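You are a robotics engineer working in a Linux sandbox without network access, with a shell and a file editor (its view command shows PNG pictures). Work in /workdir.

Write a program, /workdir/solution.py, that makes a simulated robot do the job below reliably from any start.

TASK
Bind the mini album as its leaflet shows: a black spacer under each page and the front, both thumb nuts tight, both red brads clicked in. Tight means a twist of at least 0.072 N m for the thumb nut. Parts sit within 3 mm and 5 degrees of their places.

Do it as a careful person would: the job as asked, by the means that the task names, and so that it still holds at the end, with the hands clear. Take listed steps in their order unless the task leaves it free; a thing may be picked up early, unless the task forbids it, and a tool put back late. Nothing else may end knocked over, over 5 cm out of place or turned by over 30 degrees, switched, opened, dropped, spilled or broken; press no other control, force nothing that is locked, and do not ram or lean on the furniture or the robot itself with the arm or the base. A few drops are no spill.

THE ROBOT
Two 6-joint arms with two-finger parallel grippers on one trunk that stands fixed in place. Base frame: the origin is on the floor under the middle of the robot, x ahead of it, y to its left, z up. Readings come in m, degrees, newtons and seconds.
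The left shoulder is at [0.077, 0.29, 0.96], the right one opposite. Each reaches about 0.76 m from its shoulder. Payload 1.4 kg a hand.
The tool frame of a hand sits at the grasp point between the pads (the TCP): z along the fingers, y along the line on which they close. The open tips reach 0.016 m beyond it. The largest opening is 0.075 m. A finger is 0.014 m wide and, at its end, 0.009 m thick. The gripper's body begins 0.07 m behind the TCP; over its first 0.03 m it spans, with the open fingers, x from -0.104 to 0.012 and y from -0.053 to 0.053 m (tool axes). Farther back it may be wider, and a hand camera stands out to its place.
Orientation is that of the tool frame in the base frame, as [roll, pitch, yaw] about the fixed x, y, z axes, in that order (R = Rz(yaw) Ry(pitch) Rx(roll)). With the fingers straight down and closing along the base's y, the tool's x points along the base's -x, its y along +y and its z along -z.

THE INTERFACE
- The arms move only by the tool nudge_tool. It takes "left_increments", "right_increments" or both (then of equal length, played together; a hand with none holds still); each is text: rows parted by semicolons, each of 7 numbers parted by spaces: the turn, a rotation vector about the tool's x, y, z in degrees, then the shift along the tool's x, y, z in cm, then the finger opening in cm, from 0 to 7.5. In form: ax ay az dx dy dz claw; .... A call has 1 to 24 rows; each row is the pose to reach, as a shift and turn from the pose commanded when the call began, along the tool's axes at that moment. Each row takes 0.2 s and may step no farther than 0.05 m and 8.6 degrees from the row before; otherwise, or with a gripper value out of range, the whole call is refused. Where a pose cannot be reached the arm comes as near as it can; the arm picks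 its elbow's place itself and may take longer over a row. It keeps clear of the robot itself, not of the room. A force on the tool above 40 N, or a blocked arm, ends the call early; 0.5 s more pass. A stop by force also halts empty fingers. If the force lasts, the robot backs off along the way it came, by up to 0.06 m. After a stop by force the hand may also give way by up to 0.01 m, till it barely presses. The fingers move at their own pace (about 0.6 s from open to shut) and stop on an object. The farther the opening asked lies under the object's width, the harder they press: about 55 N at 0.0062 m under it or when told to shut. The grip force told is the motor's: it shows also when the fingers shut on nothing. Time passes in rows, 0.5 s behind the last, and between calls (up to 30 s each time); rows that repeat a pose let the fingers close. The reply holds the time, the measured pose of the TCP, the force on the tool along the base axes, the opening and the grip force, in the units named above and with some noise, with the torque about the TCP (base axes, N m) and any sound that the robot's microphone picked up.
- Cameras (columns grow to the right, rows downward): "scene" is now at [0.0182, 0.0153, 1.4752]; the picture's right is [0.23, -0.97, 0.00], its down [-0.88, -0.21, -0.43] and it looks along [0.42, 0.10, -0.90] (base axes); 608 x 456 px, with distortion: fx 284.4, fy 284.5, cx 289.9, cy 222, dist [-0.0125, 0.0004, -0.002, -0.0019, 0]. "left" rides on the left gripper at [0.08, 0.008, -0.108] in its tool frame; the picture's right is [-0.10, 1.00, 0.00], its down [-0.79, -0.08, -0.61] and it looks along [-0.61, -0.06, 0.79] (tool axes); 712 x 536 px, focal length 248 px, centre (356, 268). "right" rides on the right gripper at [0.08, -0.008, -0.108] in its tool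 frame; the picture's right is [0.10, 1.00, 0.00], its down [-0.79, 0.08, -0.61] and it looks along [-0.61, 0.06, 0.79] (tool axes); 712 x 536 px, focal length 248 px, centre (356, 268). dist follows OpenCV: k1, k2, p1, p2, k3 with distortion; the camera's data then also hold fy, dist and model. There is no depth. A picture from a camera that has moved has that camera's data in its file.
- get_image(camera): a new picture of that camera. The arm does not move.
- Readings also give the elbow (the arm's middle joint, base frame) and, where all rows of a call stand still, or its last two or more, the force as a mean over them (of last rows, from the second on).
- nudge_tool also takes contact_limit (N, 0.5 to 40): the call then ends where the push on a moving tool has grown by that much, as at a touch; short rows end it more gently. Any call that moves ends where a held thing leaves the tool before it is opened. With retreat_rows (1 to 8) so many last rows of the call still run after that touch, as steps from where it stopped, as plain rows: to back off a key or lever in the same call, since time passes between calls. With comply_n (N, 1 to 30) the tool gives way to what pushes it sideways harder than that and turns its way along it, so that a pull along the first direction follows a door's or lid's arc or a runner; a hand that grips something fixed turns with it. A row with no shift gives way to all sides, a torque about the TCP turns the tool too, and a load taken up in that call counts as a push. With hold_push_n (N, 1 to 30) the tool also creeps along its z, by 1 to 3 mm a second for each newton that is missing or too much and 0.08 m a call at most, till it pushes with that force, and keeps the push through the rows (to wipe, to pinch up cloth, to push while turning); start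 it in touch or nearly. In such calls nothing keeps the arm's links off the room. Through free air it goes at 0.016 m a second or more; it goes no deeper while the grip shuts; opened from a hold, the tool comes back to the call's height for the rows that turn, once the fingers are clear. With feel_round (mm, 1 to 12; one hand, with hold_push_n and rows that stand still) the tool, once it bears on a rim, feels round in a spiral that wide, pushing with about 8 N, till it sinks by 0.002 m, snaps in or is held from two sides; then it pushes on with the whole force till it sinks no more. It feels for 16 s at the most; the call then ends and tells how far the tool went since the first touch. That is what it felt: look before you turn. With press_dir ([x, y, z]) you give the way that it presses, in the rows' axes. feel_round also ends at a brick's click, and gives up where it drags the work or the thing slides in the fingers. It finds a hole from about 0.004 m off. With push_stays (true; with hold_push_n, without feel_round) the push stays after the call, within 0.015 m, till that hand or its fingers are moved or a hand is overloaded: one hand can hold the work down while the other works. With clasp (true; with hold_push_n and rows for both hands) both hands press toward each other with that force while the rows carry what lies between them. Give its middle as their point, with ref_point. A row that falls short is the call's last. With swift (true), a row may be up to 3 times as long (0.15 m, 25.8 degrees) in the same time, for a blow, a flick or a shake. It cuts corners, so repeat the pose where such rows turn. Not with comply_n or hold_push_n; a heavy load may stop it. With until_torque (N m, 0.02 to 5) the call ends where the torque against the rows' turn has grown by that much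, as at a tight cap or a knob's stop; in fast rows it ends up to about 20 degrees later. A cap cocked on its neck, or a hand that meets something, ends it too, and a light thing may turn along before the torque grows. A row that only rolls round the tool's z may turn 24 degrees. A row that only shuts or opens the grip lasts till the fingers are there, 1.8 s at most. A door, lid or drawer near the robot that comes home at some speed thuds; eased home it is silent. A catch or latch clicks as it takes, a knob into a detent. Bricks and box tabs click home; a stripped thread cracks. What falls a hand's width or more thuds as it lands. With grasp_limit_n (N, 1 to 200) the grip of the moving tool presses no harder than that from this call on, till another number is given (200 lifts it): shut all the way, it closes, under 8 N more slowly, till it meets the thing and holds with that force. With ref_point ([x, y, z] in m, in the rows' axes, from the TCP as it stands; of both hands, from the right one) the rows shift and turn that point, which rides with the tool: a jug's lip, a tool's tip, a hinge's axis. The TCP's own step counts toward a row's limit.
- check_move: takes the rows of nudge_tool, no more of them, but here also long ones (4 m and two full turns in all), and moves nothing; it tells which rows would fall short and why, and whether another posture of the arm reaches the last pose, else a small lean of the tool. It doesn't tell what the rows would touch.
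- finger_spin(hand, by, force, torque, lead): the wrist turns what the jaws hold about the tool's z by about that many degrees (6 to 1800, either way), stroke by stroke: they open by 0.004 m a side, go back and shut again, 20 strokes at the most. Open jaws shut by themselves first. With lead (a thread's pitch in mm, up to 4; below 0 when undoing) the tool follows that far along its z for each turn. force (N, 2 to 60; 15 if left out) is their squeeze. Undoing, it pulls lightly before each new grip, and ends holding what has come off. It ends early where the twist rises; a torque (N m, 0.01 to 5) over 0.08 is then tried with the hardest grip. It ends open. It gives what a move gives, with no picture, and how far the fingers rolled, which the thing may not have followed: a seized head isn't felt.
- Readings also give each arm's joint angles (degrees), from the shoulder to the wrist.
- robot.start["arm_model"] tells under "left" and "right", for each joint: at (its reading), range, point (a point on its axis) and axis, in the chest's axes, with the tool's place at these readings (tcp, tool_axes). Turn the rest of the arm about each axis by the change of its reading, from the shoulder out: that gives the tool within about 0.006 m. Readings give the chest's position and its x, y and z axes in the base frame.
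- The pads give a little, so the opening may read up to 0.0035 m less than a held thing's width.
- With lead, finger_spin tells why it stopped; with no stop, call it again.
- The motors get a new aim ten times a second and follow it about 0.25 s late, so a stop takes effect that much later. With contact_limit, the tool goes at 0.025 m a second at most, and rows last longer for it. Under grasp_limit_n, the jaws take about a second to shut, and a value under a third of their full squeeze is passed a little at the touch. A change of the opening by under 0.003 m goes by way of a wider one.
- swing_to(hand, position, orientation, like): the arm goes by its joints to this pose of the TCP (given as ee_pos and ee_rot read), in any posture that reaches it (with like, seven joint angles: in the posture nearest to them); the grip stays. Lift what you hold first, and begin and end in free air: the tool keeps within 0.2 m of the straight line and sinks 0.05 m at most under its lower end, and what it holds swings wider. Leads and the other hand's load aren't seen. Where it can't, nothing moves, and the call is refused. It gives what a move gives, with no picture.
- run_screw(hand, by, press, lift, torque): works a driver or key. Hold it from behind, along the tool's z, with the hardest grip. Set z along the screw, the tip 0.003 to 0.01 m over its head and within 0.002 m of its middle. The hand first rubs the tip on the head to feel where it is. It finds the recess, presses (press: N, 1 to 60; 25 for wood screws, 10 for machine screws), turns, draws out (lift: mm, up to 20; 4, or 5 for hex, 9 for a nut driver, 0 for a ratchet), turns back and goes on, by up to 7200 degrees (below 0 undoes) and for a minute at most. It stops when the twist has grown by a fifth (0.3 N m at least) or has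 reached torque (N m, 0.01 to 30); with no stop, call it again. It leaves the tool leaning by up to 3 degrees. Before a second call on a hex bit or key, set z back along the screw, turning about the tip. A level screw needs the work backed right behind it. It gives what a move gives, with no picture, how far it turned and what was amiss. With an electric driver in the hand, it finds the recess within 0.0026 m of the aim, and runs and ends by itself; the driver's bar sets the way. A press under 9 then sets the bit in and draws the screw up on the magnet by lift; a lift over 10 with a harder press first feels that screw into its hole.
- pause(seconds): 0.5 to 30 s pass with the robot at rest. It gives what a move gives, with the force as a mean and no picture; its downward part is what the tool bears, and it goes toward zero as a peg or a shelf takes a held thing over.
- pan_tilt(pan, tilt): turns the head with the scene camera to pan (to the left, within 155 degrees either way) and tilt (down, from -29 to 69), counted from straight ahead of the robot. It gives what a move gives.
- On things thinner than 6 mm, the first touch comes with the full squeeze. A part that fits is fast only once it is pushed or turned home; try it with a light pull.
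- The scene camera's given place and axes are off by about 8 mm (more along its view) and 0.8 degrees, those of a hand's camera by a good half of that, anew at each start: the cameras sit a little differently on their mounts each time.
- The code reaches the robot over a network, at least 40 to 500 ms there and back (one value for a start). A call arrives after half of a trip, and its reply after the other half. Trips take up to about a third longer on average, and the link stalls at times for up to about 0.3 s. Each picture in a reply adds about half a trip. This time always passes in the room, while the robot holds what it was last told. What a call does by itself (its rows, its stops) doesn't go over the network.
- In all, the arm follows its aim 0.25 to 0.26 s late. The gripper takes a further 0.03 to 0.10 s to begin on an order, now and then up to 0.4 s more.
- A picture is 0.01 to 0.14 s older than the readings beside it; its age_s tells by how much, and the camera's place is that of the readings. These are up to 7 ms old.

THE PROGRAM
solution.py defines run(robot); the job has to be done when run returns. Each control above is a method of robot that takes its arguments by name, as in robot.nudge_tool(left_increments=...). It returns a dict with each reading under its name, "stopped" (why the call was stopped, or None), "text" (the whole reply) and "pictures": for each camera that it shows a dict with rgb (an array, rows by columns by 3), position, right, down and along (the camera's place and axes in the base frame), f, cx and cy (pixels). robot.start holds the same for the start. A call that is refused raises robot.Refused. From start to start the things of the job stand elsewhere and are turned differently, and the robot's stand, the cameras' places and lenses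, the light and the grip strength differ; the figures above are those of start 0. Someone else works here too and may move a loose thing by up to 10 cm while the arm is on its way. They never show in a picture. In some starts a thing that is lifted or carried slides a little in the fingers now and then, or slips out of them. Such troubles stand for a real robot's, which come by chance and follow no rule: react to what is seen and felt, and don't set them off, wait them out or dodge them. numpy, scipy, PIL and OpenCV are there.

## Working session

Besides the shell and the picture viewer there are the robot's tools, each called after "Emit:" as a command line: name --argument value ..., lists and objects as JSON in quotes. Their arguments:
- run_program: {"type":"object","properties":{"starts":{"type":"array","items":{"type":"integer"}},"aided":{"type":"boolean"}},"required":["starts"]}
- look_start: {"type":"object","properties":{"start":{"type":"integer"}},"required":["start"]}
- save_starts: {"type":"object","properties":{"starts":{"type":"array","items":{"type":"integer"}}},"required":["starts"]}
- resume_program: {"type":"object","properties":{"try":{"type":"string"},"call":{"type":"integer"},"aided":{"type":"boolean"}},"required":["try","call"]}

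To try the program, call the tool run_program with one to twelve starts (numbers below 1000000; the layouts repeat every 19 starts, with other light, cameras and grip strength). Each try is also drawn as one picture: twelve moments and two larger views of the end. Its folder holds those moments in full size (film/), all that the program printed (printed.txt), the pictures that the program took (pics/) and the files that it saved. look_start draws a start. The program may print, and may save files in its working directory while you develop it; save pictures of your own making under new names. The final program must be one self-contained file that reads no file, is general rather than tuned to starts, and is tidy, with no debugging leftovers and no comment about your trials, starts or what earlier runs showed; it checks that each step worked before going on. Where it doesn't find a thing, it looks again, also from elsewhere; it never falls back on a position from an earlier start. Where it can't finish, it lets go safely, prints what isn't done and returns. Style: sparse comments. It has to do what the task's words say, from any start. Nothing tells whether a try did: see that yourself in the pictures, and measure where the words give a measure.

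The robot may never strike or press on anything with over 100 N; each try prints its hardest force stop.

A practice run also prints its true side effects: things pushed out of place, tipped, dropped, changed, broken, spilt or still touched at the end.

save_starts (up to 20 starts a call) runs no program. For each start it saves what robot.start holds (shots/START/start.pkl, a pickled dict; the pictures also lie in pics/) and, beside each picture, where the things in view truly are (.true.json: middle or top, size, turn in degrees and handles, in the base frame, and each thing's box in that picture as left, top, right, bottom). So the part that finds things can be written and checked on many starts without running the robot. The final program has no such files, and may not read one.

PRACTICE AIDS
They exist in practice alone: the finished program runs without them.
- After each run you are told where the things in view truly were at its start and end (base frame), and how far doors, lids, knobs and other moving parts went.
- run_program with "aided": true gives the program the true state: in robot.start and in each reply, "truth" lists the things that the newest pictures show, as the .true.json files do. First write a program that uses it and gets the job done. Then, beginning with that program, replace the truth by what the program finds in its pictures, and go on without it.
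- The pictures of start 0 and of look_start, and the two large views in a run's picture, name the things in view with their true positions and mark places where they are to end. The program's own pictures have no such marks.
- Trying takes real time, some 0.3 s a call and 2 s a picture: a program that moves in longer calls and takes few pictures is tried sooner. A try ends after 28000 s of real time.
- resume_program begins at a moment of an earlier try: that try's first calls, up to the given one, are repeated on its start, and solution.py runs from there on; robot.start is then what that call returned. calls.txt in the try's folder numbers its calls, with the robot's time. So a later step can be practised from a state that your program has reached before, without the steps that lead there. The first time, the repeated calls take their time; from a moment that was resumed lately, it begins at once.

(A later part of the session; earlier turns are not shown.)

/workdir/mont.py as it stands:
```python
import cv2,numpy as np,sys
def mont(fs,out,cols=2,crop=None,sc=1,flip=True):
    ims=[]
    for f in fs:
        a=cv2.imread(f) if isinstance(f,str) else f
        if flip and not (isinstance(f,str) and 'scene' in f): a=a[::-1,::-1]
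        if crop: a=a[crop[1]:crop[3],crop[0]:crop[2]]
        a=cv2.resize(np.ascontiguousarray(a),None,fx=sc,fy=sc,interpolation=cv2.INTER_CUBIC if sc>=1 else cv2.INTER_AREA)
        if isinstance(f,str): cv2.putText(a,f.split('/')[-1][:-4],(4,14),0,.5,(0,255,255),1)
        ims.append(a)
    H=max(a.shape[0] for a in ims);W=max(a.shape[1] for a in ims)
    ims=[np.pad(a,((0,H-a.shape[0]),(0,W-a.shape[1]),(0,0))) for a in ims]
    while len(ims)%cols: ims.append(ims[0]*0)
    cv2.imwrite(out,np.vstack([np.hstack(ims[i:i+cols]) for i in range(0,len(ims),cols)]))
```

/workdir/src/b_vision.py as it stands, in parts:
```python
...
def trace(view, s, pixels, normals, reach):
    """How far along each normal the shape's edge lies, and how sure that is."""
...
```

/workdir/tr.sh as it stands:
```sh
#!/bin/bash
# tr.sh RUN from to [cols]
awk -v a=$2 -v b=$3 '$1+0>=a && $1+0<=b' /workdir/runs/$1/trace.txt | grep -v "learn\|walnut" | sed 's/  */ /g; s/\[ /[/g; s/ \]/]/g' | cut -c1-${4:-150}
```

```bash
cd /workdir && cat > nt.sh <<'EOF'
#!/bin/bash
# nt.sh RUN [from] : compact nut trace (one line per turn)
sed 's/  */ /g; s/\[ /[/g; s/ \]/]/g' runs/$1/trace.txt | awk -v a=${2:-0} '/ feel /{on=1} !on{next} $1+0<a{next}
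/TRUE/{t=$0; sub(/.*TRUE /,"",t); gsub(/nut |back /,"",t)}
/play ->/ && !/ f 0.0/{p=$0; sub(/.*-> /,"",p); sub(/ off/,"",p)}
/ turn ->/{print $1, "  turn", $6, $10, p}
/TEXT|TROUBLE/{print substr($0,1,170)}
/check ->/{c=$0; sub(/.*-> /,"",c); split(c,b," "); print $1, "chk", b[1],b[2],b[3], "|", t, "|", p; p=""}
/nut_height/{print $1, "h", $4, "|", t}'
EOF
for n in 1 3 7 ; do echo "=== $n"; head -1 runs/015_start$n/printed.txt; ./nt.sh 015_start$n 235; done
```

```text
=== 1
(15, 0.045) (25, 0.08)
237   turn 15 23.2 False [-0.29 0.41 -1.37] [-0.28 0.25 -0.27] F [-0.2, 1.3, 2.6] M [0.02, 0.01, 0.06] w 16.9 f 1.3 0.08
243   turn 206 16.4 False [-0.01 -0.94 -1.48] [-0.4 0.32 -0.27] F [1.6, 2.3, 0.9] M [-0.03, -0.09, 0.02] w 17.0 f 1.3 0.045
248 h 0.1 | [-39.6 19.8 38.] y-179 t0 | [0.7 -0.7 18.] y-45 t0
256   turn 15 24.1 False [-0.6 -0.12 -0.39] [-0.05 0.14 -0.09] F [0.5, 1.2, 2.4] M [0.0, 0.0, 0.03] w 16.7 f 1.3 0.08
263   turn 206 16.6 False [0.23 0.04 -1.52] [0.06 0.39 -0.37] F [1.5, 1.8, -0.2] M [-0.05, -0.05, 0.05] w 16.7 f 1.3 0.045
268 h -0.15 | [-39.6 21.2 38.] y-23 t0 | [-0. 0. 18.] y-45 t0
277   turn 15 24.3 False [-0.39 -0.24 -0.53] [-0.08 0.16 -0.11] F [-1.4, -1.3, 1.8] M [-0.01, -0.03, 0.03] w 16.5 f 1.3 0.08
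284   turn 206 12.5 False [0.81 -0.35 -2.38] [0.07 0.27 -0.05] F [-2.9, -1.7, 0.4] M [0.0, -0.04, 0.05] w 16.5 f 1.3 0.045
289 h -0.53 | [-39.6 21.2 37.] y-129 t0 | [-0. 0. 18.] y-45 t0
297   turn 15 24.4 False [-0.36 0.47 -0.93] [-0.07 0.16 0.2] F [-1.5, -2.0, 1.9] M [-0.01, 0.0, 0.14] w 16.9 f 1.3 0.08
304   turn 206 14.5 False [0.33 -0. -2.64] [0.09 0.19 0.06] F [8.5, 5.2, 0.4] M [-0.06, 0.12, 0.2] w 16.8 f 1.3 0.045
309 h -0.52 | [-40.3 20.5 37.] y-129 t0 | [-0. 0. 18.] y-45 t0
319   turn 15 24.5 False [-0.56 0.5 -0.56] [-0.19 0.06 0.12] F [0.0, 0.7, 2.1] M [-0.04, 0.06, 0.08] w 17.1 f 1.3 0.08
326   turn 206 11.8 False [0.12 0.18 -3.17] [0.24 0.19 0.05] F [4.1, 3.6, -0.3] M [-0.04, -0.05, 0.12] w 17.0 f 1.3 0.045
330 h -0.28 | [-39.6 21.2 37.] y-129 t0 | [-0. 0. 18.] y-45 t0
339   turn 15 23.5 False [0.17 -0.14 -0.35] [-0.28 0.05 0.27] F [-1.0, -1.3, 1.5] M [-0.02, 0.07, 0.05] w 16.7 f 1.3 0.08
345   turn 206 11.7 False [0.7 0.46 -3.08] [-0.12 0.03 0.05] F [2.6, 1.2, 0.9] M [0.01, -0.02, 0.13] w 16.7 f 1.3 0.045
349 h -0.58 | [-39.6 21.2 37.] y-129 t0 | [-0. 0. 18.] y-45 t0
359   turn 15 23.6 False [-0.42 0.46 -1.08] [-0.17 0.26 0.07] F [-1.6, -3.1, 1.3] M [0.01, -0.02, 0.11] w 16.9 f 1.3 0.08
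365   turn 206 14.7 False [0.55 -0.28 -2.94] [-0.19 0.08 0.36] F [6.1, 4.4, 0.4] M [-0.13, 0.01, 0.21] w 16.8 f 1.3 0.045
369 h -0.57 | [-39.6 21.2 37.] y-129 t0 | [-0. 0. 18.] y-45 t0
379   turn 15 22.7 False [-0.45 -0.44 -0.72] [-0.28 0.23 -0.04] F [-4.1, -5.2, 0.0] M [0.03, -0.01, 0.08] w 16.6 f 1.3 0.08
386   turn 206 14.8 False [-0. -0.93 -2.98] [-0.5 -0.02 0.19] F [7.1, 5.6, 0.1] M [0.0, 0.05, 0.18] w 16.5 f 1.3 0.045
=== 3
(10, 0.03) (35, 0.09)
241   turn 206 8.3 False [-0.38 0.03 -2.11] [0.23 0.47 -0.36] F [5.5, 5.5, -0.3] M [-0.07, -0.04, 0.07] w 16.9 f 1.3 0.03
246 h 1.16 | [-39.6 19.8 39.] y54 t0 | [0.7 -0.7 18.] y-45 t0
256   turn 15 33.5 False [0.03 -0.04 -0.78] [-0.29 0.11 -0.13] F [-0.5, -1.8, 2.7] M [0.01, 0.02, 0.06] w 16.7 f 1.3 0.09
263   turn 206 13.4 False [0.34 -0.32 -1.85] [0.16 0. -0.4] F [1.5, 1.5, 0.9] M [-0.03, -0.06, 0.04] w 16.8 f 1.3 0.03
268 h 0.28 | [-40.3 20.5 38.] y-153 t0 | [-0. 0. 18.] y-45 t0
278   turn 15 33.0 False [0.28 -0.54 -1.18] [-0.09 0.02 -0.59] F [-0.5, -1.6, 2.0] M [-0.07, 0.05, 0.06] w 16.8 f 1.3 0.09
286   turn 206 13.7 False [1.08 0.3 -1.74] [0.18 -0.18 -0.52] F [6.5, 6.1, -0.5] M [-0.08, 0.05, 0.07] w 17.1 f 1.3 0.03
291 h 0.16 | [-40.3 20.5 38.] y2 t0 | [-0. 0. 18.] y-45 t0
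302   turn 15 32.1 False [0.14 0.07 -0.7] [-0.16 -0.02 -0.42] F [-1.4, -2.0, 1.9] M [0.06, 0.02, 0.02] w 16.6 f 1.3 0.09
310   turn 206 8.8 False [0.82 -0.89 -2.94] [-0.18 -0.12 -0.32] F [2.6, 2.1, 0.0] M [-0.01, -0.05, 0.06] w 17.3 f 1.3 0.03
314 h -0.47 | [-40.3 20.5 37.] y-104 t0 | [-0. 0. 18.] y-45 t0
323   turn 15 35.5 False [-0.87 0.07 -1.34] [-0.37 -0.25 1.14] F [-5.1, -6.9, 2.5] M [0.07, -0.07, 0.27] w 16.7 f 1.3 0.09
328   turn 206 8.9 False [-4.01 2.2 -2.95] [0.6 0.5 0.01] F [5.0, 5.3, 1.0] M [0.04, 0.05, 0.05] w 17.0 f 1.3 0.03
332 h -0.05 | [-39.6 19.8 37.] y-104 t0 | [0.7 -0.7 18.] y-45 t0
342   turn 15 35.0 False [1.92 0. -0.12] [-0.38 -0.34 0.93] F [-1.1, -2.2, 0.9] M [0.0, 0.07, 0.24] w 16.8 f 1.3 0.09
 344 TEXT stopped in row 9 (right hand): the held thing left the tool; the commanded pose is now the measured one
 344 play TROUBLE the right arm was stopped: stopped in row 9 (right hand): the held thing left the tool; the commanded pose is now the measured one
 344 turn TROUBLE the right arm was stopped: stopped in row 9 (right hand): the held thing left the tool; the commanded pose is now the measured one
 344 screw_on TROUBLE the right arm was stopped: stopped in row 9 (right hand): the held thing left the tool; the commanded pose is now the measured one
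=== 7
(15, 0.045) (55, 0.09)
237   turn 15 51.0 False [0.05 -0.4 -0.52] [0.07 0.16 -0.13] F [-0.2, 0.1, 2.2] M [0.0, -0.01, 0.04] w 16.5 f 1.3 0.09
245   turn 206 17.5 False [-1.47 0.08 -0.82] [0.14 0.84 -0.22] F [2.6, 3.6, 0.3] M [-0.05, -0.02, 0.01] w 16.9 f 1.3 0.045
249 h 0.4 | [-39.6 19.8 38.] y166 t0 | [0.7 -0.7 18.] y-45 t0
259   turn 15 50.5 False [-0.3 -0.34 -0.59] [-0.11 0.19 -0.01] F [-0.7, -0.2, 0.8] M [-0.03, 0.01, 0.04] w 16.9 f 1.3 0.09
266   turn 206 17.3 False [-1.12 0.09 -0.9] [0.16 0.76 -0.45] F [1.9, 2.3, 0.3] M [0.01, -0.09, 0.04] w 17.4 f 1.3 0.045
270 h -0.3 | [-39.6 19.8 38.] y-39 t0 | [0.7 -0.7 18.] y-45 t0
280   turn 15 50.9 False [-0.7 -0.41 -0.3] [-0.35 0.37 -0.] F [-0.2, 0.2, 1.2] M [0.01, 0.02, 0.01] w 16.2 f 1.3 0.09
286   turn 206 15.1 False [0.95 -0.11 -1.94] [0.04 0.51 0.17] F [-1.9, -0.6, -0.1] M [0.03, -0.06, 0.12] w 17.0 f 1.3 0.045
290 h -0.68 | [-39.6 21.2 37.] y-142 t0 | [-0. 0. 18.] y-45 t0
298   turn 15 51.6 False [0.72 0.37 -1.06] [-0.7 -0.35 2.54] F [-1.2, -2.5, 1.2] M [-0.03, -0.08, 0.38] w 16.5 f 1.3 0.09
303   turn 206 15.0 False [0.5 -0.24 -2.02] [-0.12 0.41 0.01] F [2.8, 2.6, 0.1] M [0.03, 0.0, 0.06] w 17.3 f 1.3 0.045
308 h -0.02 | [-40.3 20.5 37.] y-142 t0 | [-0. 0. 18.] y-45 t0
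315   turn 15 51.3 False [0.27 0.72 -1.54] [-0.49 -0.08 2.12] F [2.4, 1.2, 1.5] M [-0.09, 0.09, 0.36] w 16.3 f 1.3 0.09
320   turn 206 15.6 False [0.63 0.93 -2.78] [0.04 0.43 0.25] F [1.6, 1.5, -0.3] M [0.04, -0.07, 0.07] w 17.4 f 1.3 0.045
324 h 0.4 | [-39.6 21.2 37.] y-142 t0 | [-0. 0. 18.] y-45 t0
332   turn 15 50.7 False [0.39 0.3 -1.41] [-0.42 0.06 2.72] F [-1.6, -1.5, 1.5] M [-0.03, -0.01, 0.41] w 16.7 f 1.3 0.09
336   turn 206 15.3 False [0.72 -0.21 -2.36] [-0.16 0.46 0.1] F [4.4, 4.1, 0.2] M [-0.08, -0.01, 0.1] w 17.4 f 1.3 0.045
340 h -0.56 | [-39.6 21.2 37.] y-142 t0 | [-0. 0. 18.] y-45 t0
349   turn 15 51.1 False [0.72 0. -0.78] [-0.3 -0.03 2.32] F [-0.7, -2.0, 1.0] M [-0.07, 0.0, 0.4] w 16.2 f 1.3 0.09
354   turn 206 15.4 False [0.72 0.14 -2.3] [-0.17 0.37 0.05] F [6.2, 5.9, 0.3] M [-0.02, 0.03, 0.02] w 16.9 f 1.3 0.045
359 h -0.15 | [-39.6 21.2 37.] y-142 t0 | [-0. 0. 18.] y-45 t0
366   turn 15 51.1 False [0.45 0.31 -1.09] [-0.52 -0.08 2.4] F [-2.2, -3.1, 1.6] M [0.04, -0.07, 0.3] w 16.1 f 1.3 0.09
371   turn 206 15.5 False [0.64 -0.78 -2.62] [-0.17 0.28 0.12] F [1.6, 3.0, 0.1] M [0.04, -0.06, 0.08] w 17.2 f 1.3 0.045
375 h -0.42 | [-39.6 21.2 37.] y-142 t0 | [-0. 0. 18.] y-45 t0
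383   turn 15 50.9 False [0.52 0.22 -0.72] [-0.16 -0.85 1.48] F [0.0, -2.6, 2.3] M [-0.08, 0.04, 0.38] w 16.1 f 1.3 0.09
 387 TEXT stopped in row 17 (right hand): the held thing left the tool; the commanded pose is now the measured one
 387 play TROUBLE the right arm was stopped: stopped in row 17 (right hand): the held thing left the tool; the commanded pose is now the measured one
 387 turn TROUBLE the right arm was stopped: stopped in row 17 (right hand): the held thing left the tool; the commanded pose is now the measured one
 387 screw_on TROUBLE the right arm was stopped: stopped in row 17 (right hand): the held thing left the tool; the commanded pose is now the measured one
```

```bash
cd /workdir && ls runs/015_start7 | grep -v "^o[0-9]"; for n in 6 8 10; do echo "=== $n"; head -1 runs/015_start$n/printed.txt; ./nt.sh 015_start$n 200 | head -40; done
```

```text
calls.txt
film
film.png
log.pkl
pics
printed.txt
solution.py
trace.txt
=== 6
(10, 0.03) (55, 0.09)
200 h 4.1 | [40.3 20.5 40.] y137 t0 | [-0. 0. 18.] y-45 t0
209   turn 206 8.2 False [0.36 0.32 -1.24] [0.12 0.38 0.03] F [2.2, 1.0, 0.6] M [0.0, -0.03, 0.02] w 16.8 f 1.3 0.03
214 h 3.86 | [40.3 20.5 40.] y-68 t0 | [-0. 0. 18.] y-45 t0
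225   turn 206 13.0 False [0.68 0.15 -1.] [0.33 0.41 -0.11] F [7.8, 4.9, -1.3] M [-0.08, 0.04, -0.01] w 17.3 f 1.3 0.03
230 h 2.99 | [40.3 20.5 39.] y86 t0 | [-0. 0. 18.] y-45 t0
240   turn 206 12.4 False [-0.52 -0.58 -1.17] [-0.19 0.73 -0.16] F [0.8, 1.2, -0.3] M [-0.02, -0.02, 0.04] w 17.3 f 1.3 0.03
245 h 2.71 | [40.3 20.5 39.] y-120 t0 | [-0. 0. 18.] y-45 t0
255   turn 206 8.2 False [-0.21 0.18 -1.45] [0.06 0.82 -0.36] F [-1.5, 1.1, -0.4] M [0.06, -0.05, 0.01] w 16.9 f 1.3 0.03
260 h 2.36 | [40.3 20.5 39.] y38 t0 | [-0. 0. 18.] y-45 t0
271   turn 206 10.3 False [0.08 0.1 -0.59] [0.39 0.5 -0.25] F [7.7, 4.5, -0.8] M [-0.11, 0.05, 0.02] w 17.2 f 1.3 0.03
276 h 1.71 | [40.3 20.5 38.] y-169 t0 | [-0. 0. 18.] y-45 t0
287   turn 206 11.8 False [0.06 -0.11 -1.22] [0.42 0.51 -0.18] F [1.6, 0.9, -0.5] M [0.01, -0.04, 0.05] w 17.5 f 1.3 0.03
292 h 1.43 | [40.3 20.5 38.] y-15 t0 | [-0. 0. 18.] y-45 t0
302   turn 206 10.5 False [2.14 -1.04 -0.77] [0.16 -0.06 -0.28] F [2.0, 1.6, 0.1] M [0.03, -0.03, 0.09] w 17.3 f 1.3 0.03
307 h 1.18 | [40.3 20.5 37.] y-119 t0 | [-0. 0. 18.] y-45 t0
316   turn 15 50.9 False [0.28 -0.36 -0.54] [-0.48 0.07 2.23] F [-1.2, -2.6, -0.1] M [0.03, 0.05, 0.37] w 16.3 f 1.3 0.09
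320   turn 206 10.4 False [2.83 -2.36 -1.42] [-0.35 -0.2 -0.08] F [-0.1, -0.2, -0.7] M [0.03, -0.06, 0.03] w 17.2 f 1.3 0.03
326 h 0.92 | [40.3 20.5 37.] y-118 t0 | [-0. 0. 18.] y-45 t0
335   turn 15 51.0 False [0.21 -0.46 -1.] [-0.7 0.03 2.13] F [-2.7, -2.6, 0.2] M [0.02, -0.01, 0.36] w 16.4 f 1.3 0.09
340   turn 206 10.1 False [-6.71 -6.05 0.36] [-1.07 1.75 0.49] F [2.2, 2.8, -0.1] M [-0.03, 0.07, 0.04] w 17.1 f 1.3 0.03
345 h None | [51.6 -3.5 38.] y-179 t12 | [11.3 21.2 23.] y-107 t12
 350 screw_on TROUBLE the nut is not on its post
=== 8
(20, 0.06) (55, 0.09)
201   turn 206 43.6 False [-5.11 -0.4 1.96] [-0.31 -0.14 0.64] F [6.5, 3.9, -0.5] M [0.06, 0.14, 0.07] w 16.3 f 1.3 
206 h 3.86 | [36.8 21.2 43.] y7 t3 | [-3.5 -0.7 21.] y-45 t3
216   turn 206 16.7 False [-2.79 -1.69 -1.] [-0.22 -0.56 0.53] F [2.0, 1.0, -0.8] M [-0.03, 0.02, 0.06] w 16.9 f 1.3 0.06
220 h 11.4 | [33.9 18.4 45.] y158 t1
234   turn 206 16.1 False [-0.96 -0.41 -1.34] [-0.03 0.55 0.01] F [2.3, 2.8, 0.5] M [0.07, -0.04, 0.04] w 17.1 f 1.3 0.06
238 h 8.01 | [36.1 20.5 44.] y-47 t0
248   turn 206 16.2 False [-2.86 -0.02 -1.97] [-0.23 0.21 0.57] F [0.2, -1.2, -0.7] M [0.11, -0.06, 0.03] w 17.1 f 1.3 0.06
252 h 12.13 | [33.2 19.1 44.] y108 t0 | [47.4 -23.3 21.] y37 t0
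262   turn 206 17.5 False [-1.4 0.95 -1.87] [0.08 -0.12 0.67] F [3.1, 0.4, 0.8] M [-0.01, 0.0, 0.05] w 16.9 f 1.3 0.06
267 h 10.63 | [33.9 18.4 44.] y-99 t2 | [20.5 -23.3 20.] y-1 t2
276   turn 206 16.3 False [-0.71 3.06 -1.58] [0.71 -0.52 0.33] F [3.3, 1.0, -0.5] M [0.11, -0.04, 0.09] w 17.2 f 1.3 0.06
280 h 7.11 | [34.6 23.3 43.] y56 t0 | [-8.5 11.3 21.] y-57 t0
288   turn 206 17.0 False [-0.1 3.67 -0.85] [0.88 -0.31 -0.03] F [3.4, 2.2, -0.4] M [0.05, 0.0, 0.04] w 16.8 f 1.3 0.06
292 h 9.19 | [34.6 23.3 43.] y-142 t0 | [-8.5 11.3 21.] y-57 t0
300   turn 206 17.1 False [0.28 2.65 -1.23] [0.26 -0.39 0.15] F [3.9, 2.7, 1.5] M [0.04, 0.0, 0.04] w 16.7 f 1.3 0.06
305 h 7.2 | [34.6 23.3 42.] y8 t1 | [-9.9 12.7 21.] y-59 t1
314   turn 206 17.1 False [0.01 1.99 -1.73] [0.23 -0.25 0.43] F [3.9, 1.8, 0.2] M [0.02, -0.01, 0.02] w 16.9 f 1.3 0.06
318 h 3.12 | [34.6 23.3 42.] y159 t1 | [-9.9 21.2 21.] y-68 t1
327   turn 206 17.5 False [-0.44 -0.72 -2.17] [-0.65 -0.49 0.14] F [-4.4, -2.4, -0.3] M [0.05, -0.03, 0.03] w 17.3 f 1.3 0.06
331 h 7.84 | [33.2 20.5 41.] y-47 t3 | [-12. 20.5 21.] y-71 t3
339   turn 206 17.5 False [-1.79 -0.06 -1.24] [-0.24 0.09 0.47] F [-5.8, -3.9, -1.1] M [0.06, 0.02, 0.06] w 16.9 f 1.3 0.06
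344 h 0.93 | [34.6 24.7 42.] y110 t1
352   turn 15 58.8 False [-0.85 -0.54 -0.18] [-0.44 0.16 0.33] F [0.8, 1.1, 2.1] M [0.03, 0.03, 0.06] w 16.3 f 1.3 0.09
358   turn 206 20.2 False [-1.22 0.54 -1.08] [-0.09 -0.1 0.29] F [-1.0, -1.2, 1.7] M [0.01, -0.04, 0.1] w 16.8 f 1.3 0.06
362 h 0.1 | [33.9 25.5 41.] y-96 t0 | [55.2 -14.1 21.] y45 t0
370   turn 15 59.3 False [-0.32 0.07 -0.02] [-0.38 -0.05 0.29] F [3.8, 3.5, 1.7] M [-0.02, 0.06, 0.0] w 16.5 f 1.3 0.09
376   turn 206 20.4 False [0.96 1.09 -0.54] [0.31 -0.46 0.39] F [5.7, 2.2, 1.3] M [-0.09, 0.07, 0.08] w 16.9 f 1.3 0.06
381 h 4.89 | [31.1 25.5 41.] y60 t3 | [31.1 -19.8 21.] y16 t3
390   turn 206 16.7 False [-1.71 1.42 -0.98] [0.12 -0.04 0.42] F [2.5, 1.4, 0.3] M [0.04, 0.02, 0.04] w 16.6 f 1.3 0.06
=== 10
(15, 0.045) (30, 0.09)
204   turn 206 17.2 False [1.17 -0.07 -0.35] [-0.31 -0.26 -0.24] F [2.4, 2.7, 0.9] M [-0.04, -0.07, 0.06] w 17.2 f 1.3 0.045
209 h -0.04 | [40.3 20.5 41.] y-8 t0 | [-0. 0. 18.] y-45 t0
219   turn 15 31.4 False [-0.3 0.16 -0.31] [-0.46 -0.05 -0.43] F [-1.5, -1.9, 1.4] M [0.02, 0.02, 0.03] w 16.8 f 1.3 0.09
226   turn 206 16.4 False [1.51 -0.41 -0.01] [-0.32 -0.54 -0.13] F [2.4, 1.6, 0.0] M [-0.1, 0.02, 0.04] w 16.6 f 1.3 0.045
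231 h -1.12 | [39.6 19.8 40.] y148 t0 | [-0. 0. 18.] y-45 t0
243   turn 15 31.3 False [-0.23 0.26 -0.18] [-0.5 0.05 -0.29] F [3.8, 3.1, 1.6] M [-0.04, 0.01, 0.09] w 17.3 f 1.3 0.09
249   turn 206 17.4 False [0.54 -1.03 -0.25] [-0.71 -0.25 -0.16] F [-0.1, -1.3, -0.2] M [0.03, -0.03, 0.07] w 16.9 f 1.3 0.045
255 h -1.56 | [40.3 20.5 40.] y-59 t0 | [-0. 0. 18.] y-45 t0
265   turn 15 26.1 False [-0.36 -0.06 -0.69] [-0.3 -0.25 -0.12] F [-0.5, -0.3, 0.8] M [-0.02, 0.02, 0.03] w 16.9 f 1.3 0.09
272   turn 206 16.8 False [1.79 -0.17 0.03] [-0.27 -0.11 -0.37] F [-1.5, -0.6, 0.7] M [-0.06, -0.03, 0.1] w 17.2 f 1.3 0.045
277 h -1.36 | [39.6 19.8 39.] y96 t0 | [-0. 0. 18.] y-45 t0
288   turn 15 30.8 False [0.09 -0.14 -0.99] [-0.79 -0.04 -0.22] F [-2.7, -1.4, 0.3] M [0.03, 0.02, 0.04] w 16.8 f 1.3 0.09
296   turn 206 16.7 False [0.97 0.18 0.19] [-0.26 -0.33 -0.15] F [6.0, 4.9, 0.3] M [-0.11, -0.01, 0.04] w 16.8 f 1.3 0.045
301 h -2.44 | [40.3 20.5 39.] y-108 t0 | [-0. 0. 18.] y-45 t0
310   turn 15 31.4 False [0.19 1.18 -0.43] [-0.2 -0.23 0.06] F [1.3, 0.1, 1.5] M [-0.02, 0.06, -0.01] w 16.4 f 1.3 0.09
318   turn 206 17.2 False [0.21 -0.8 0.48] [-0.62 -0.19 -0.05] F [1.6, 1.4, 1.1] M [-0.06, 0.05, 0.05] w 16.7 f 1.3 0.045
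323 h -2.38 | [39.6 19.8 39.] y45 t0 | [-0. 0. 18.] y-45 t0
333   turn 15 26.2 False [0.5 -0.22 -0.69] [-0.61 -0.29 -0.02] F [-2.5, -1.8, -0.5] M [-0.02, 0.0, 0.01] w 16.7 f 1.3 0.09
340   turn 206 16.4 False [-0.76 -0.65 -0.15] [-0.56 -0.05 0.23] F [-4.8, -2.9, -0.1] M [0.0, -0.04, 0.12] w 16.9 f 1.3 0.045
346 h -2.77 | [39.6 19.8 38.] y-162 t0 | [-0. 0. 18.] y-45 t0
356   turn 15 31.1 False [-0.02 -0.52 -0.16] [-0.33 -0.21 0.15] F [-0.9, -0.5, 1.0] M [-0.03, 0.03, 0.06] w 16.9 f 1.3 0.09
362   turn 206 16.6 False [0.92 0.85 0.86] [-0.25 -0.29 -0.25] F [2.5, 1.8, 0.2] M [0.04, -0.06, 0.04] w 16.8 f 1.3 0.045
367 h -2.52 | [40.3 20.5 38.] y-7 t0 | [-0. 0. 18.] y-45 t0
376   turn 15 30.5 False [-0.29 0.16 -0.87] [-0.32 -0.21 0.18] F [0.4, 0.3, -0.1] M [0.02, 0.0, 0.01] w 16.6 f 1.3 0.09
383   turn 206 14.5 False [-2.2 1.04 -0.77] [-0.23 0.22 0.32] F [3.1, 1.6, 1.2] M [0.05, -0.01, 0.11] w 17.1 f 1.3 0.045
388 h -2.7 | [39.6 19.8 37.] y-109 t0 | [-0. 0. 18.] y-45 t0
```

```bash
cd /workdir && for n in 2 4 5 9; do echo "=== $n"; ./nt.sh 015_start$n | head -14 | cut -c1-230; done
```

```text
=== 2
122 chk [-0.73 -2.29 8.39 | [36.8 18.4 46.] y-147 t0 | [-0. 0. 18.] y-45 t0 | False [-1.04 -2.33 0.14] [0.15 -0.04 0.17] F [-2.0, -1.8, 2.9] M [0.02, -0.03, 0.0] w 16.2 f 2.2 
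128 chk [-0.59 -2.31 8.32 | [36.8 18.4 46.] y-147 t1 | [-0. 0. 18.] y-45 t0 | False [-0.58 -2.22 0.2] [-0.08 -0.16 -0.13] F [-0.1, -1.4, 2.1] M [-0.04, -0.04, -0.01] w 16.2 f 2.2 
134 chk [-0.53 -1.34 8.33 | [37.5 19.1 46.] y-148 t0 | [-0. 0. 18.] y-45 t0 | False [-0.68 -1.68 -0.21] [0.27 0.08 -0.01] F [-0.5, -0.8, 3.0] M [-0.02, -0.01, -0.04] w 16.2 f 2.2 
140 chk [-0.22 -1.3 8.83 | [37.5 19.1 46.] y-147 t0 | [-0. 0. 18.] y-45 t0 | False [-0.52 -1.32 0.41] [0.18 0.14 -0.07] F [2.2, 0.5, 2.7] M [-0.01, 0.04, -0.02] w 16.2 f 2.2 
146 chk [0.38 -1.61 8.97 | [36.8 18.4 46.] y-147 t1 | [-0. 0. 18.] y-45 t0 | False [1.18 -1.57 0.59] [0.39 -0.34 -0.13] F [1.3, 1.0, 3.1] M [-0.05, 0.01, 0.02] w 16.2 f 2.2 
152 chk [0.23 -3.15 8.3 | [37.5 17.7 46.] y-147 t1 | [-0. 0. 18.] y-45 t0 | False [-0.25 -2.9 0.17] [-0.21 0.03 -0.08] F [1.4, 3.6, 3.2] M [0.01, 0.01, -0.04] w 16.2 f 2.2 
157 chk [0.25 -2.59 8.34 | [37.5 17.7 46.] y-147 t1 | [-0. 0. 18.] y-45 t0 | False [-0.03 -2.49 0.17] [0.02 -0.29 0.02] F [1.7, 2.5, 2.2] M [0.0, 0.06, 0.0] w 16.2 f 2.2 
163 chk [0.15 -1.47 8.2 | [37.5 19.1 46.] y-147 t1 | [-0. 0. 18.] y-45 t0 | False [-0.43 -1.71 -0.28] [0.33 -0.05 0.02] F [-2.2, -1.1, 1.1] M [0.03, -0.02, 0.01] w 16.2 f 2.2 
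170 chk [-1.14 -1.88 8.6 | [36.1 19.1 46.] y-147 t0 | [-0. 0. 18.] y-45 t0 | False [-1.31 -2.11 0.27] [0.21 0.3 0.09] F [-1.0, -1.4, 1.9] M [0.03, 0.01, 0.03] w 16.2 f 2.2 
176 chk [-0.44 -2.63 8.25 | [36.8 18.4 46.] y-147 t1 | [0.7 0.7 18.] y-45 t0 | False [-0.3 -2.6 0.09] [0.08 -0.29 0.09] F [-0.6, -2.0, 3.0] M [0.03, 0.02, -0.03] w 16.2 f 2.2 
 176 screw_on TROUBLE the nut does not find its way in
209 chk [-0.91 -1.12 15.51 | [41. 19.8 55.] y-148 t0 | [-0. 0. 18.] y-45 t0 | 
211 chk [2.31 1.05 13.7 | [41.7 21.9 52.] y-148 t0 | [-0. 0. 18.] y-45 t0 | 
217 chk [1.47 -0.7 4.13 | [41. 19.8 42.] y-148 t0 | [0.7 -0.7 18.] y-45 t0 | False [0.44 -1.46 -4.68] [-0.22 0.11 -0.] F [-1.5, -1.2, 0.4] M [0.03, 0.0, -0.01] w 16.1 f 2.2 
=== 4
140 chk [-0.09 0.94 7.92 | [38.2 21.2 46.] y-114 t0 | [-0. 0. 18.] y-45 t0 | False [-0.5 0.71 -0.35] [0.2 0.02 -0.01] F [-1.5, -1.7, 0.4] M [0.06, -0.03, 0.0] w 16.2 f 2.2 
146 chk [-2.24 -1.74 8.24 | [36.1 19.1 46.] y-114 t1 | [-0. 0. 18.] y-45 t0 | False [-2.17 -1.49 -0.22] [-0.39 0.34 -0.1] F [-1.2, -1.9, 1.3] M [0.0, 0.04, 0.05] w 16.2 f 2.2 
152 chk [-0.72 0.31 7.88 | [37.5 20.5 46.] y-114 t0 | [-0. 0. 18.] y-45 t0 | False [-0.81 0.16 -0.55] [0.08 -0.02 -0.08] F [-2.8, -2.6, 1.4] M [0.0, -0.02, -0.04] w 16.2 f 2.2 
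159 chk [-1.01 -0.5 8.41 | [36.8 19.8 46.] y-114 t0 | [-0. 0. 18.] y-45 t0 | False [-1.14 -0.11 0.25] [-0.11 0.1 -0.07] F [4.7, 3.7, 0.6] M [0.0, 0.08, -0.02] w 16.2 f 2.2 
165 chk [-0.82 0.91 8.08 | [36.8 21.2 46.] y-114 t0 | [-0. 0. 18.] y-45 t0 | False [-0.4 0.7 -0.39] [-0.03 -0.06 0.06] F [2.4, 2.3, 2.6] M [0.0, 0.03, -0.04] w 16.2 f 2.2 
171 chk [-0.68 1.04 8.02 | [37.5 21.9 46.] y-114 t0 | [-0. 0. 18.] y-45 t0 | False [-0.82 0.98 -0.23] [0. -0. 0.09] F [-2.8, -1.4, 1.2] M [0.01, -0.04, -0.04] w 16.2 f 2.2 
178 chk [-0.31 0.08 8.42 | [37.5 20.5 46.] y-114 t0 | [-0. 0. 18.] y-45 t0 | False [-0.71 0.06 0.31] [-0.11 -0.03 0.14] F [0.6, -0.2, -0.1] M [0.01, -0.02, 0.05] w 16.2 f 2.2 
184 chk [-1.29 0.67 7.96 | [36.8 21.2 46.] y-114 t0 | [-0. 0. 18.] y-45 t0 | False [-1.15 0.7 -0.4] [-0.18 0.24 0.2] F [-4.1, -3.1, 0.6] M [0.02, -0.05, -0.02] w 16.2 f 2.2 
191 chk [-0.29 0.66 8.2 | [38.2 21.2 46.] y-114 t0 | [-0. 0. 18.] y-45 t0 | False [-0.68 0.76 -0.14] [-0. 0.09 0.11] F [-0.9, -2.1, 0.7] M [0.03, 0.01, 0.0] w 16.2 f 2.2 
197 chk [-0.31 -1.01 8.11 | [36.8 19.8 46.] y-114 t1 | [-0. 0. 18.] y-45 t0 | False [-0.22 -0.64 -0.32] [-0.49 -0.05 0.08] F [-1.0, -1.6, 1.7] M [0.03, 0.0, 0.04] w 16.2 f 2.2 
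 197 screw_on TROUBLE the nut does not find its way in
225 chk [1.29 0.19 18.99 | [38.2 21.2 56.] y-114 t0 | [-0. 0. 18.] y-45 t0 | 
227 chk [1.13 0.72 12.84 | [38.9 21.9 50.] y-114 t0 | [-0. 0. 18.] y-45 t0 | 
234 chk [-0.57 -0.43 8.06 | [37.5 20.5 46.] y-114 t1 | [-0. 0. 18.] y-45 t0 | False [-1.05 -0.59 -0.69] [-0.28 -0.27 0.24] F [-5.8, -5.8, 1.8] M [0.03, -0.03, 0.03] w 16.5 f 2.2 
=== 5
143 chk [0.5 -0.48 6.93 | [-40.3 19.1 42.] y-120 t0 | [-0.7 -0.7 18.] y-45 t0 | False [-0.19 -1.38 -0.79] [-0.18 0.02 -0.02] F [-0.7, -2.2, 2.3] M [0.01, 0.09, 0.02] w 16.5 f 2.2 
149 chk [0.68 -0.46 6.78 | [-40.3 19.1 43.] y-120 t1 | [-0.7 -0.7 18.] y-45 t1 | False [0.49 -0.83 -1.18] [-0.12 -0.11 -0.23] F [-1.3, -2.1, 1.5] M [-0.04, 0.09, 0.03] w 16.5 f 2.2 
155 chk [1. -0.45 6.89 | [-40.3 19.1 43.] y-120 t2 | [-0.7 -0.7 19.] y-45 t1 | False [1.36 -1.07 -1.14] [0.1 -0.1 -0.48] F [-2.0, -2.3, 1.3] M [-0.09, 0.04, -0.03] w 16.5 f 2.2 
161 chk [0.61 -0.4 7.37 | [-40.3 19.1 44.] y-120 t2 | [-0.7 -0.7 19.] y-45 t2 | False [0.08 -0.11 -0.65] [-0.06 -0.04 -0.23] F [2.8, 3.2, 0.9] M [-0.06, 0.1, 0.02] w 16.5 f 2.2 
167 chk [0.98 -0.43 7.07 | [-41. 18.4 44.] y-120 t2 | [-0. -1.4 19.] y-45 t2 | False [1.4 -0.91 -0.86] [0.07 -0.33 -0.34] F [0.6, 2.3, 1.2] M [-0.11, 0.06, 0.02] w 16.5 f 2.2 
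173 chk [0.58 -0.58 7.31 | [-39.6 18.4 44.] y-120 t2 | [0.7 -0.7 19.] y-45 t2 | False [0.39 -0.47 -1.02] [-0.15 -0.05 -0.25] F [1.2, 3.7, 1.7] M [-0.14, 0.14, -0.05] w 16.5 f 2.2 
179 chk [0.19 -0.65 7.62 | [-41. 18.4 44.] y-120 t2 | [-0. -1.4 20.] y-44 t2 | False [-0.23 -0.49 -0.65] [-0.01 -0.02 -0.04] F [2.7, 2.9, 1.4] M [-0.08, 0.04, -0.06] w 16.5 f 2.2 
185 chk [0.63 -0.6 6.9 | [-41. 18.4 44.] y-120 t2 | [-0.7 -0.7 19.] y-45 t2 | False [0.68 -0.69 -1.58] [-0.24 0.09 -0.14] F [-0.9, 0.4, 2.4] M [-0.05, 0.03, -0.02] w 16.5 f 2.2 
191 chk [0.75 -0.41 6.97 | [-41. 18.4 44.] y-119 t2 | [-0. -1.4 19.] y-45 t2 | False [0.76 -0.92 -1.02] [-0.03 0.04 -0.06] F [-1.8, -1.3, 2.3] M [-0.01, 0.03, 0.06] w 16.5 f 2.2 
197 chk [0.68 -0.22 7.12 | [-40.3 17.7 44.] y-120 t2 | [-0. -1.4 19.] y-45 t2 | False [0.59 -0.11 -0.87] [-0.09 0.02 -0.27] F [5.5, 4.6, 1.5] M [-0.01, 0.19, 0.02] w 16.5 f 2.2 
 197 screw_on TROUBLE the nut does not find its way in
246 chk [23.08 -28.19 -16.8 | [-16.3 -6.4 20.] y-121 t0 | 
248 chk [24.42 -28.48 -24.63 | [-14.8 -6.4 12.] y-121 t0 | 
278 chk [1.53 -1.09 17.21 | [-41. 18.4 48.] y-113 t1 | False [1.17 -3.82 -4.14] [-0.78 0.19 -0.31] F [-1.5, -1.0, -0.2] M [0.05, 0.0, 0.06] w 16.5 f 1.0 
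=== 9
126 chk [0.15 -0.97 6.36 | [-40.3 19.1 44.] y-127 t2 | [-0.7 -0.7 19.] y-45 t2 | False [-0.38 -1.26 -1.93] [0.03 0.11 -0.08] F [-1.4, -2.3, -0.2] M [0.03, 0.02, 0.03] w 16.5 f 2.2 
131 chk [-0. -0.45 8.64 | [-41.7 19.1 47.] y-127 t2 | [-1.4 0. 22.] y-45 t2 | False [-0.6 -0.59 0.97] [-0.03 0.12 0.02] F [0.7, -0.8, 0.6] M [-0.04, 0.04, 0.03] w 16.5 f 2.2 
137 chk [2.67 -1.28 10.97 | [-42.4 18.4 47.] y-127 t2 | [-2.1 -0.7 21.] y-44 t2 | False [0.85 -1.15 0.3] [0.11 0.1 -0.25] F [0.5, 0.8, 1.9] M [-0.05, 0.05, 0.01] w 16.5 f 2.2 
143 chk [-3.33 -0.07 10.09 | [-43.8 21.2 46.] y-127 t1 | [-3.5 3.5 21.] y-43 t1 | False [-0.95 1.57 2.16] [0.45 0.03 0.1] F [3.6, 3.8, 1.8] M [-0.06, 0.06, 0.03] w 16.3 f 2.2 
149 chk [-0.55 -0.94 9.66 | [-42.4 21.2 45.] y-129 t0 | [-1.4 2.8 21.] y-43 t0 | False [-1.54 -0.17 0.38] [-0.11 0.41 0.08] F [0.4, 2.3, 1.3] M [-0.1, 0.0, -0.05] w 16.3 f 2.2 
155 chk [0.72 -1.66 9.37 | [-43.1 21.9 45.] y-129 t0 | [-2.1 2.1 21.] y-43 t0 | False [0.6 -0.6 1.55] [0.28 0.32 -0.42] F [0.6, 1.9, 1.0] M [-0.01, 0.0, -0.02] w 16.3 f 2.2 
160 chk [0.91 -1.72 10.13 | [-43.1 23.3 45.] y-128 t2 | [-1.4 4.2 22.] y-42 t2 | False [-1.05 -0.36 1.17] [-0.12 0.13 -0.05] F [3.4, 2.3, 1.4] M [0.06, 0.07, 0.02] w 16.3 f 2.2 
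166 chk [-0.19 1.04 9.48 | [-44.5 26.2 46.] y-126 t3 | [-2.8 8.5 22.] y-40 t2 | False [-0.15 0.96 1.17] [0.22 0.08 0.35] F [-2.3, -2.0, 1.2] M [0.01, -0.07, 0.0] w 16.3 f 2.2 
172 chk [-0.83 0.62 9.85 | [-43.8 25.5 45.] y-127 t2 | [-2.1 7.8 22.] y-40 t2 | False [-0.72 0.46 1.54] [0.4 0.29 0.08] F [-0.2, -1.0, 0.1] M [0.05, 0.0, 0.08] w 16.3 f 2.2 
178 chk [-1.52 0.9 10.12 | [-45.3 25.5 45.] y-127 t2 | [-2.8 8.5 22.] y-39 t2 | False [-1.4 0.75 1.81] [0.4 0.32 -0.04] F [3.5, 3.5, 1.6] M [0.04, 0.02, -0.05] w 16.2 f 2.2 
 178 screw_on TROUBLE the nut does not find its way in
```

```bash
cd /workdir && for n in 0 1 3 6 7 8 10 14; do echo "=== $n"; ./nt.sh 015_start$n | awk '{print} / h /{n++} n>=2{exit}' | cut -c1-230; done
```

```text
=== 0
110 chk [-0.88 -0.05 4.37 | [39.6 19.8 43.] y-133 t0 | [-0.7 -0.7 19.] y-45 t0 | False [-0.13 -0.18 -3.27] [-0.31 0.17 -0.09] F [-0.5, -1.1, -0.7] M [-0.03, -0.04, -0.03] w 16.7 f 2.2 
115   turn 206 54.8 False [0.3 -0.42 -0.25] [-0.06 0.09 -0.11] F [1.9, 2.5, -1.0] M [-0.08, 0.02, 0.05] w 16.7 f 1.3 
120 h 5.27 | [40.3 20.5 42.] y21 t0 | [-0. 0. 18.] y-45 t0
131   turn 206 10.6 False [-1.32 -0.23 -1.94] [-0.13 0.75 -0.14] F [-2.0, -0.2, 3.1] M [0.01, -0.1, 0.05] w 17.1 f 1.3 0.03
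135 h 4.63 | [40.3 20.5 41.] y178 t0 | [-0. 0. 18.] y-45 t0
=== 1
112 chk [-1.65 -0.97 2.75 | [-39.6 19.8 42.] y-128 t0 | [0.7 -0.7 18.] y-45 t0 | False [-1.19 -1.74 -4.96] [-0.63 0.63 0.26] F [-0.9, -1.2, 0.0] M [0.08, 0.01, -0.01] w 16.5 f 2.2 
118   turn 206 51.7 False [0.26 -0.96 -0.86] [0.11 0.25 0.09] F [-0.6, 1.0, -0.3] M [0.0, -0.03, 0.04] w 16.5 f 1.3 
122 h 4.18 | [-39.6 19.8 42.] y26 t0 | [0.7 -0.7 18.] y-45 t0
132   turn 206 9.6 False [0.31 -0.14 -1.53] [0.59 0.44 -0.12] F [2.0, 2.6, -0.2] M [-0.03, -0.09, 0.0] w 17.5 f 1.3 0.045
136 h 3.54 | [-39.6 19.8 41.] y-180 t0 | [0.7 -0.7 18.] y-45 t0
=== 3
132 chk [-1.8 -1.16 1.83 | [-39.6 19.8 43.] y-103 t0 | [0.7 -0.7 18.] y-45 t0 | False [-0.7 -1.97 -6.27] [-0.9 0.14 0.22] F [-4.3, -5.6, 1.4] M [0.01, -0.03, -0.05] w 15.9 f 2.2 
137   turn 206 42.9 False [-0.31 -1.58 -0.69] [0.12 0.06 0.18] F [1.4, 1.7, 0.5] M [-0.05, 0.06, 0.04] w 15.9 f 1.3 
142 h 4.2 | [-39.6 19.8 42.] y51 t0 | [0.7 -0.7 18.] y-45 t0
152   turn 206 9.1 False [-2.52 0.22 -1.81] [0.6 0.89 0.18] F [3.3, 3.1, 0.5] M [-0.06, 0.04, 0.06] w 17.0 f 1.3 0.03
156 h 3.73 | [-39.6 19.8 41.] y-156 t0 | [0.7 -0.7 18.] y-45 t0
=== 6
141 chk [-1.03 0.08 5.69 | [40.3 20.5 42.] y-118 t1 | [0.7 -0.7 19.] y-45 t1 | False [-1.09 -0.25 -2.33] [-0.27 0.32 -0.13] F [-1.5, -2.9, 1.1] M [0.03, -0.05, 0.04] w 15.9 f 2.2 
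147   turn 206 51.3 False [-0.35 0.19 -1.45] [-0.12 0.3 -0.22] F [3.2, 0.4, -0.6] M [-0.1, 0.04, 0.06] w 15.9 f 1.3 
152 h 5.28 | [40.3 20.5 42.] y36 t0 | [-0. 0. 18.] y-45 t0
164   turn 206 10.4 False [0.66 -0.97 -1.1] [0.25 -0.06 -0.2] F [4.6, 2.6, 0.1] M [-0.04, -0.04, 0.04] w 17.2 f 1.3 0.03
169 h 4.9 | [40.3 20.5 41.] y-171 t0 | [-0. 0. 18.] y-45 t0
=== 7
123 chk [-0.56 -0.42 5.46 | [-39.6 18.4 43.] y-141 t1 | [0.7 -0.7 19.] y-45 t1 | False [-1.33 -2.18 -1.92] [-0.28 0.4 0.14] F [-3.0, -4.9, 2.1] M [-0.02, 0.02, 0.04] w 16.4 f 2.2 
128   turn 206 50.7 False [0.64 -2.17 0.08] [1.1 0.33 -0.46] F [2.4, 1.9, -0.5] M [-0.09, -0.04, 0.03] w 16.3 f 1.3 
133 h 4.88 | [-39.6 19.8 42.] y13 t0 | [0.7 -0.7 18.] y-45 t0
142   turn 206 9.4 False [-0.1 0.85 -0.47] [0.61 0.86 -0.65] F [3.5, 3.7, 0.6] M [-0.09, 0.03, 0.1] w 17.1 f 1.3 0.045
146 h 4.83 | [-39.6 19.8 41.] y165 t0 | [0.7 -0.7 18.] y-45 t0
=== 8
154 chk [0.12 -0.75 8.95 | [38.2 19.8 46.] y-145 t1 | [-0. 0. 18.] y-45 t0 | False [-0.48 -0.32 0.96] [-0.62 -0.21 0.05] F [-0.5, -1.5, 1.8] M [-0.01, 0.0, 0.02] w 16.4 f 2.2 
160 chk [-2.27 0.46 8.84 | [35.4 21.2 46.] y-145 t0 | [-0. 0. 18.] y-45 t0 | False [-2.06 0.38 0.43] [0.14 0.18 0.05] F [-1.8, -1.5, 0.8] M [0.0, -0.03, -0.01] w 16.4 f 2.2 
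166 chk [-2.74 -0.44 9.02 | [34.6 20.5 46.] y-145 t0 | [-0. 0. 18.] y-45 t0 | False [-1.73 -0.59 0.47] [-0.35 0.08 -0.16] F [-0.4, -1.1, 0.7] M [0.0, -0.01, -0.01] w 16.4 f 2.2 
172 chk [-0.76 -1.04 9.18 | [37.5 19.1 46.] y-145 t1 | [-0. 0. 18.] y-45 t0 | False [-1.75 -0.66 1.] [-0.31 0.02 -0.18] F [2.0, 0.6, 2.2] M [0.02, 0.1, 0.04] w 16.3 f 2.2 
178 chk [1.13 0.05 6.94 | [38.9 20.5 44.] y-145 t1 | [-1.4 0. 19.] y-45 t1 | False [0.3 -0.22 -0.97] [-0.21 -0.41 0.13] F [-0.8, -1.6, 0.0] M [0.01, -0.09, -0.04] w 16.3 f 2.2 
184 chk [-2.24 -0.33 6.77 | [35.4 19.8 44.] y-146 t1 | [-4.9 -0.7 20.] y-45 t1 | False [-1.93 -0.13 -1.48] [-0.07 0.47 0.04] F [3.4, 3.2, -0.7] M [-0.03, -0.02, 0.01] w 16.3 f 2.2 
190 chk [-1.94 -0.32 6.5 | [35.4 19.8 43.] y-146 t1 | [-4.9 -0.7 20.] y-44 t1 | False [-1.94 -0.53 -1.86] [-0.11 0.08 -0.02] F [-1.3, -1.7, -0.3] M [0.04, 0.04, 0.02] w 16.3 f 2.2 
196 chk [-0.43 -0.03 6.09 | [36.1 20.5 44.] y-146 t1 | [-4.9 -0.7 20.] y-44 t1 | False [-1.27 -0.14 -1.7] [-0.26 0.02 0.08] F [-1.7, -1.1, 0.9] M [0.0, 0.02, 0.0] w 16.3 f 2.2 
201   turn 206 43.6 False [-5.11 -0.4 1.96] [-0.31 -0.14 0.64] F [6.5, 3.9, -0.5] M [0.06, 0.14, 0.07] w 16.3 f 1.3 
206 h 3.86 | [36.8 21.2 43.] y7 t3 | [-3.5 -0.7 21.] y-45 t3
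216   turn 206 16.7 False [-2.79 -1.69 -1.] [-0.22 -0.56 0.53] F [2.0, 1.0, -0.8] M [-0.03, 0.02, 0.06] w 16.9 f 1.3 0.06
220 h 11.4 | [33.9 18.4 45.] y158 t1
=== 10
154 chk [1.26 -0.07 5.17 | [39.6 19.8 42.] y-109 t1 | [-0.7 -0.7 18.] y-45 t1 | False [-0.18 -0.2 -2.5] [-0.32 0.02 -0.15] F [-0.7, -1.5, 0.3] M [0.09, 0.01, 0.01] w 16.2 f 2.2 
161   turn 206 53.0 False [0.6 -0.7 -0.42] [-0.64 -0.59 -0.17] F [-0.7, -0.1, -0.2] M [0.06, 0.03, 0.04] w 16.2 f 1.3 
166 h 0.71 | [39.6 19.8 42.] y45 t0 | [-0.7 -0.7 18.] y-45 t0
176   turn 15 30.9 False [-1.18 -0.37 -0.98] [-0.39 -0.15 0.38] F [-2.0, -1.2, 2.7] M [-0.01, 0.01, 0.05] w 16.8 f 1.3 0.09
182   turn 206 17.4 False [1.93 0.16 -0.08] [-0.26 -0.72 -0.] F [1.6, 1.1, -0.4] M [0.03, -0.01, 0.06] w 16.9 f 1.3 0.045
187 h 0.42 | [39.6 19.8 41.] y-163 t0 | [-0. 0. 18.] y-45 t0
=== 14
109 chk [-0.79 2.28 5.94 | [39.6 22.6 44.] y-153 t28 | [-0.7 -0.7 18.] y-45 t0 | False [-1.31 1.49 -1.94] [0.28 0.31 0.11] F [-0.4, -1.4, -0.3] M [-0.03, 0.0, 0.05] w 19.9 f 2.2 
115   turn 206 45.2 False [-2.07 -0.58 -0.92] [-0.15 -0.03 0.05] F [0.5, 0.2, -0.5] M [-0.04, 0.0, 0.01] w 19.9 f 1.3 
119 h None | [50.2 -3.5 7.] y-80 t180 | [0.7 -0.7 18.] y-45 t0
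 121 screw_on TROUBLE the nut is not on its post
```

```bash
cd /workdir && ./tr.sh 015_start4 112 153 170; cat ov.py
```

```text
 113 go -> [394. -38. 812.] x1 off [0.34 0.73 1.25] [0.05 -0.05 -0.07] F [-1.4, -1.5, 0.2] w 35.8
 113 TRUE nut [17. -4.2 11.] y-118 t0 | back [-0. 0. 18.] y-45 t0
 113 lock [-0.67 0.67 0.] 0.86
 113 o021 brass 0.98 40 [0.76 -0.59 0. 0.01 -0. 0.] 
 113 sight_knob -> True [394.3 -38.1 786.3] yaw 0.0 lean 0.0 sd [0.33 0.31 0.1]
 124 go -> [394. -38. 805.] x8 off [-1.2 -0.8 -0.25] [-0.19 0.21 -0.02] F [0.3, 0.0, 0.0] w 35.5
 124 TRUE nut [17. -4.2 11.] y-118 t0 | back [-0. 0. 18.] y-45 t0
 124 lock [-0.67 0.67 0.] 0.89
 124 o022 brass 1.0 42 [0.58 -0.62 0.01 0.02 -0.01 -0.] 
 124 sight_knob -> True [394.2 -38.1 786.3] yaw 0.0 lean 0.0 sd [0.33 0.31 0.1]
 126 grip -> w 16.2 f 42.5
 128 go -> [393. -39. 817.] x1 off [1.24 1.81 1.75] [0.68 -0.08 -0.08] F [0.7, 1.2, -0.2] w 16.2
 130 go -> [394. -37. 851.] x1 off [-1.32 -2.57 -2.1] [-0.26 0.24 0.04] F [-0.2, 0.6, -1.5] w 16.2
 131 go -> [428. -37. 851.] x1 off [0.1 1.19 -1.33] [-0.25 0.01 0.05] F [-2.8, -2.4, -0.1] w 16.2
 131 TRUE nut [39.6 21.2 56.] y-114 t0 | back [-0. 0. 18.] y-45 t0
 131 lock [0. 0. 0.25] 0.95
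 131 o023 brass 1.0 19 [0. -0.01 -0.23 0.01 0. 0.] 
 131 check -> [0.79 1.04 17.43 -0.21 -0.13 45.99]
 133 go -> [428. -37. 845.] x1 off [-0.85 -1.4 -0.68] [-0.19 0.32 -0.03] F [0.8, 1.5, 0.5] w 16.2
 133 TRUE nut [39.6 18.4 50.] y-114 t1 | back [-0. 0. 18.] y-45 t0
 133 lock [0. 0. 0.] 0.96
 133 o024 brass 0.95 19 [0. 0. 0.1 -0. 0. 0.] 
 133 check -> [1.34 -1.73 12.05 -0.17 0.4 45.9]
 133 feel sway [2. 2.]
 140 play -> False off [-0.5 0.71 -0.35] [0.2 0.02 -0.01] F [-1.5, -1.7, 0.4] M [0.06, -0.03, 0.0] w 16.2 f 2.2 
 140 TRUE nut [38.2 21.2 46.] y-114 t0 | back [-0. 0. 18.] y-45 t0
 140 lock [0. 0. 0.25] 0.97
 140 o025 brass 0.89 19 [0. -0.01 -0.21 0.01 0. 0.] 
 140 check -> [-0.09 0.94 7.92 0.24 -0.02 46.02]
 140 feel sway [1.4 1.4]
 146 play -> False off [-2.17 -1.49 -0.22] [-0.39 0.34 -0.1] F [-1.2, -1.9, 1.3] M [0.0, 0.04, 0.05] w 16.2 f 2.2 
 146 TRUE nut [36.1 19.1 46.] y-114 t1 | back [-0. 0. 18.] y-45 t0
 146 lock [0. 0. 0.25] 0.96
 146 o026 brass 0.89 19 [0. -0.01 -0.15 0.01 0. -0.] 
 146 check -> [-2.24 -1.74 8.24 -0.23 0.62 45.89]
 146 feel sway [2.5 2.5]
 152 play -> False off [-0.81 0.16 -0.55] [0.08 -0.02 -0.08] F [-2.8, -2.6, 1.4] M [0.0, -0.02, -0.04] w 16.2 f 2.2 
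 152 TRUE nut [37.5 20.5 46.] y-114 t0 | back [-0. 0. 18.] y-45 t0
 152 lock [0. 0. 0.25] 0.97
 152 o027 brass 0.95 19 [0. -0.01 -0.11 0.01 0. 0.] 
 152 check -> [-0.72 0.31 7.88 0.1 -0.02 45.93]
 152 feel sway [2. 2.]
# ov.py RUN n,n,n [x0 y0 x1 y1] [scale] [cols]
import sys,cv2,numpy as np
from mont import mont
a=sys.argv
d=a[1];ns=[int(x) for x in a[2].split(',')]
crop=tuple(int(x) for x in a[3:7]) if len(a)>6 else None
sc=float(a[7]) if len(a)>7 else .5;cols=int(a[8]) if len(a)>8 else 3
mont([f'runs/{d}/o{n:03d}.jpg' for n in ns],'v/a.png',cols,crop,sc,False)
print(cv2.imread('v/a.png').shape,cv2.imread(f'runs/{d}/o{ns[0]:03d}.jpg').shape)
```

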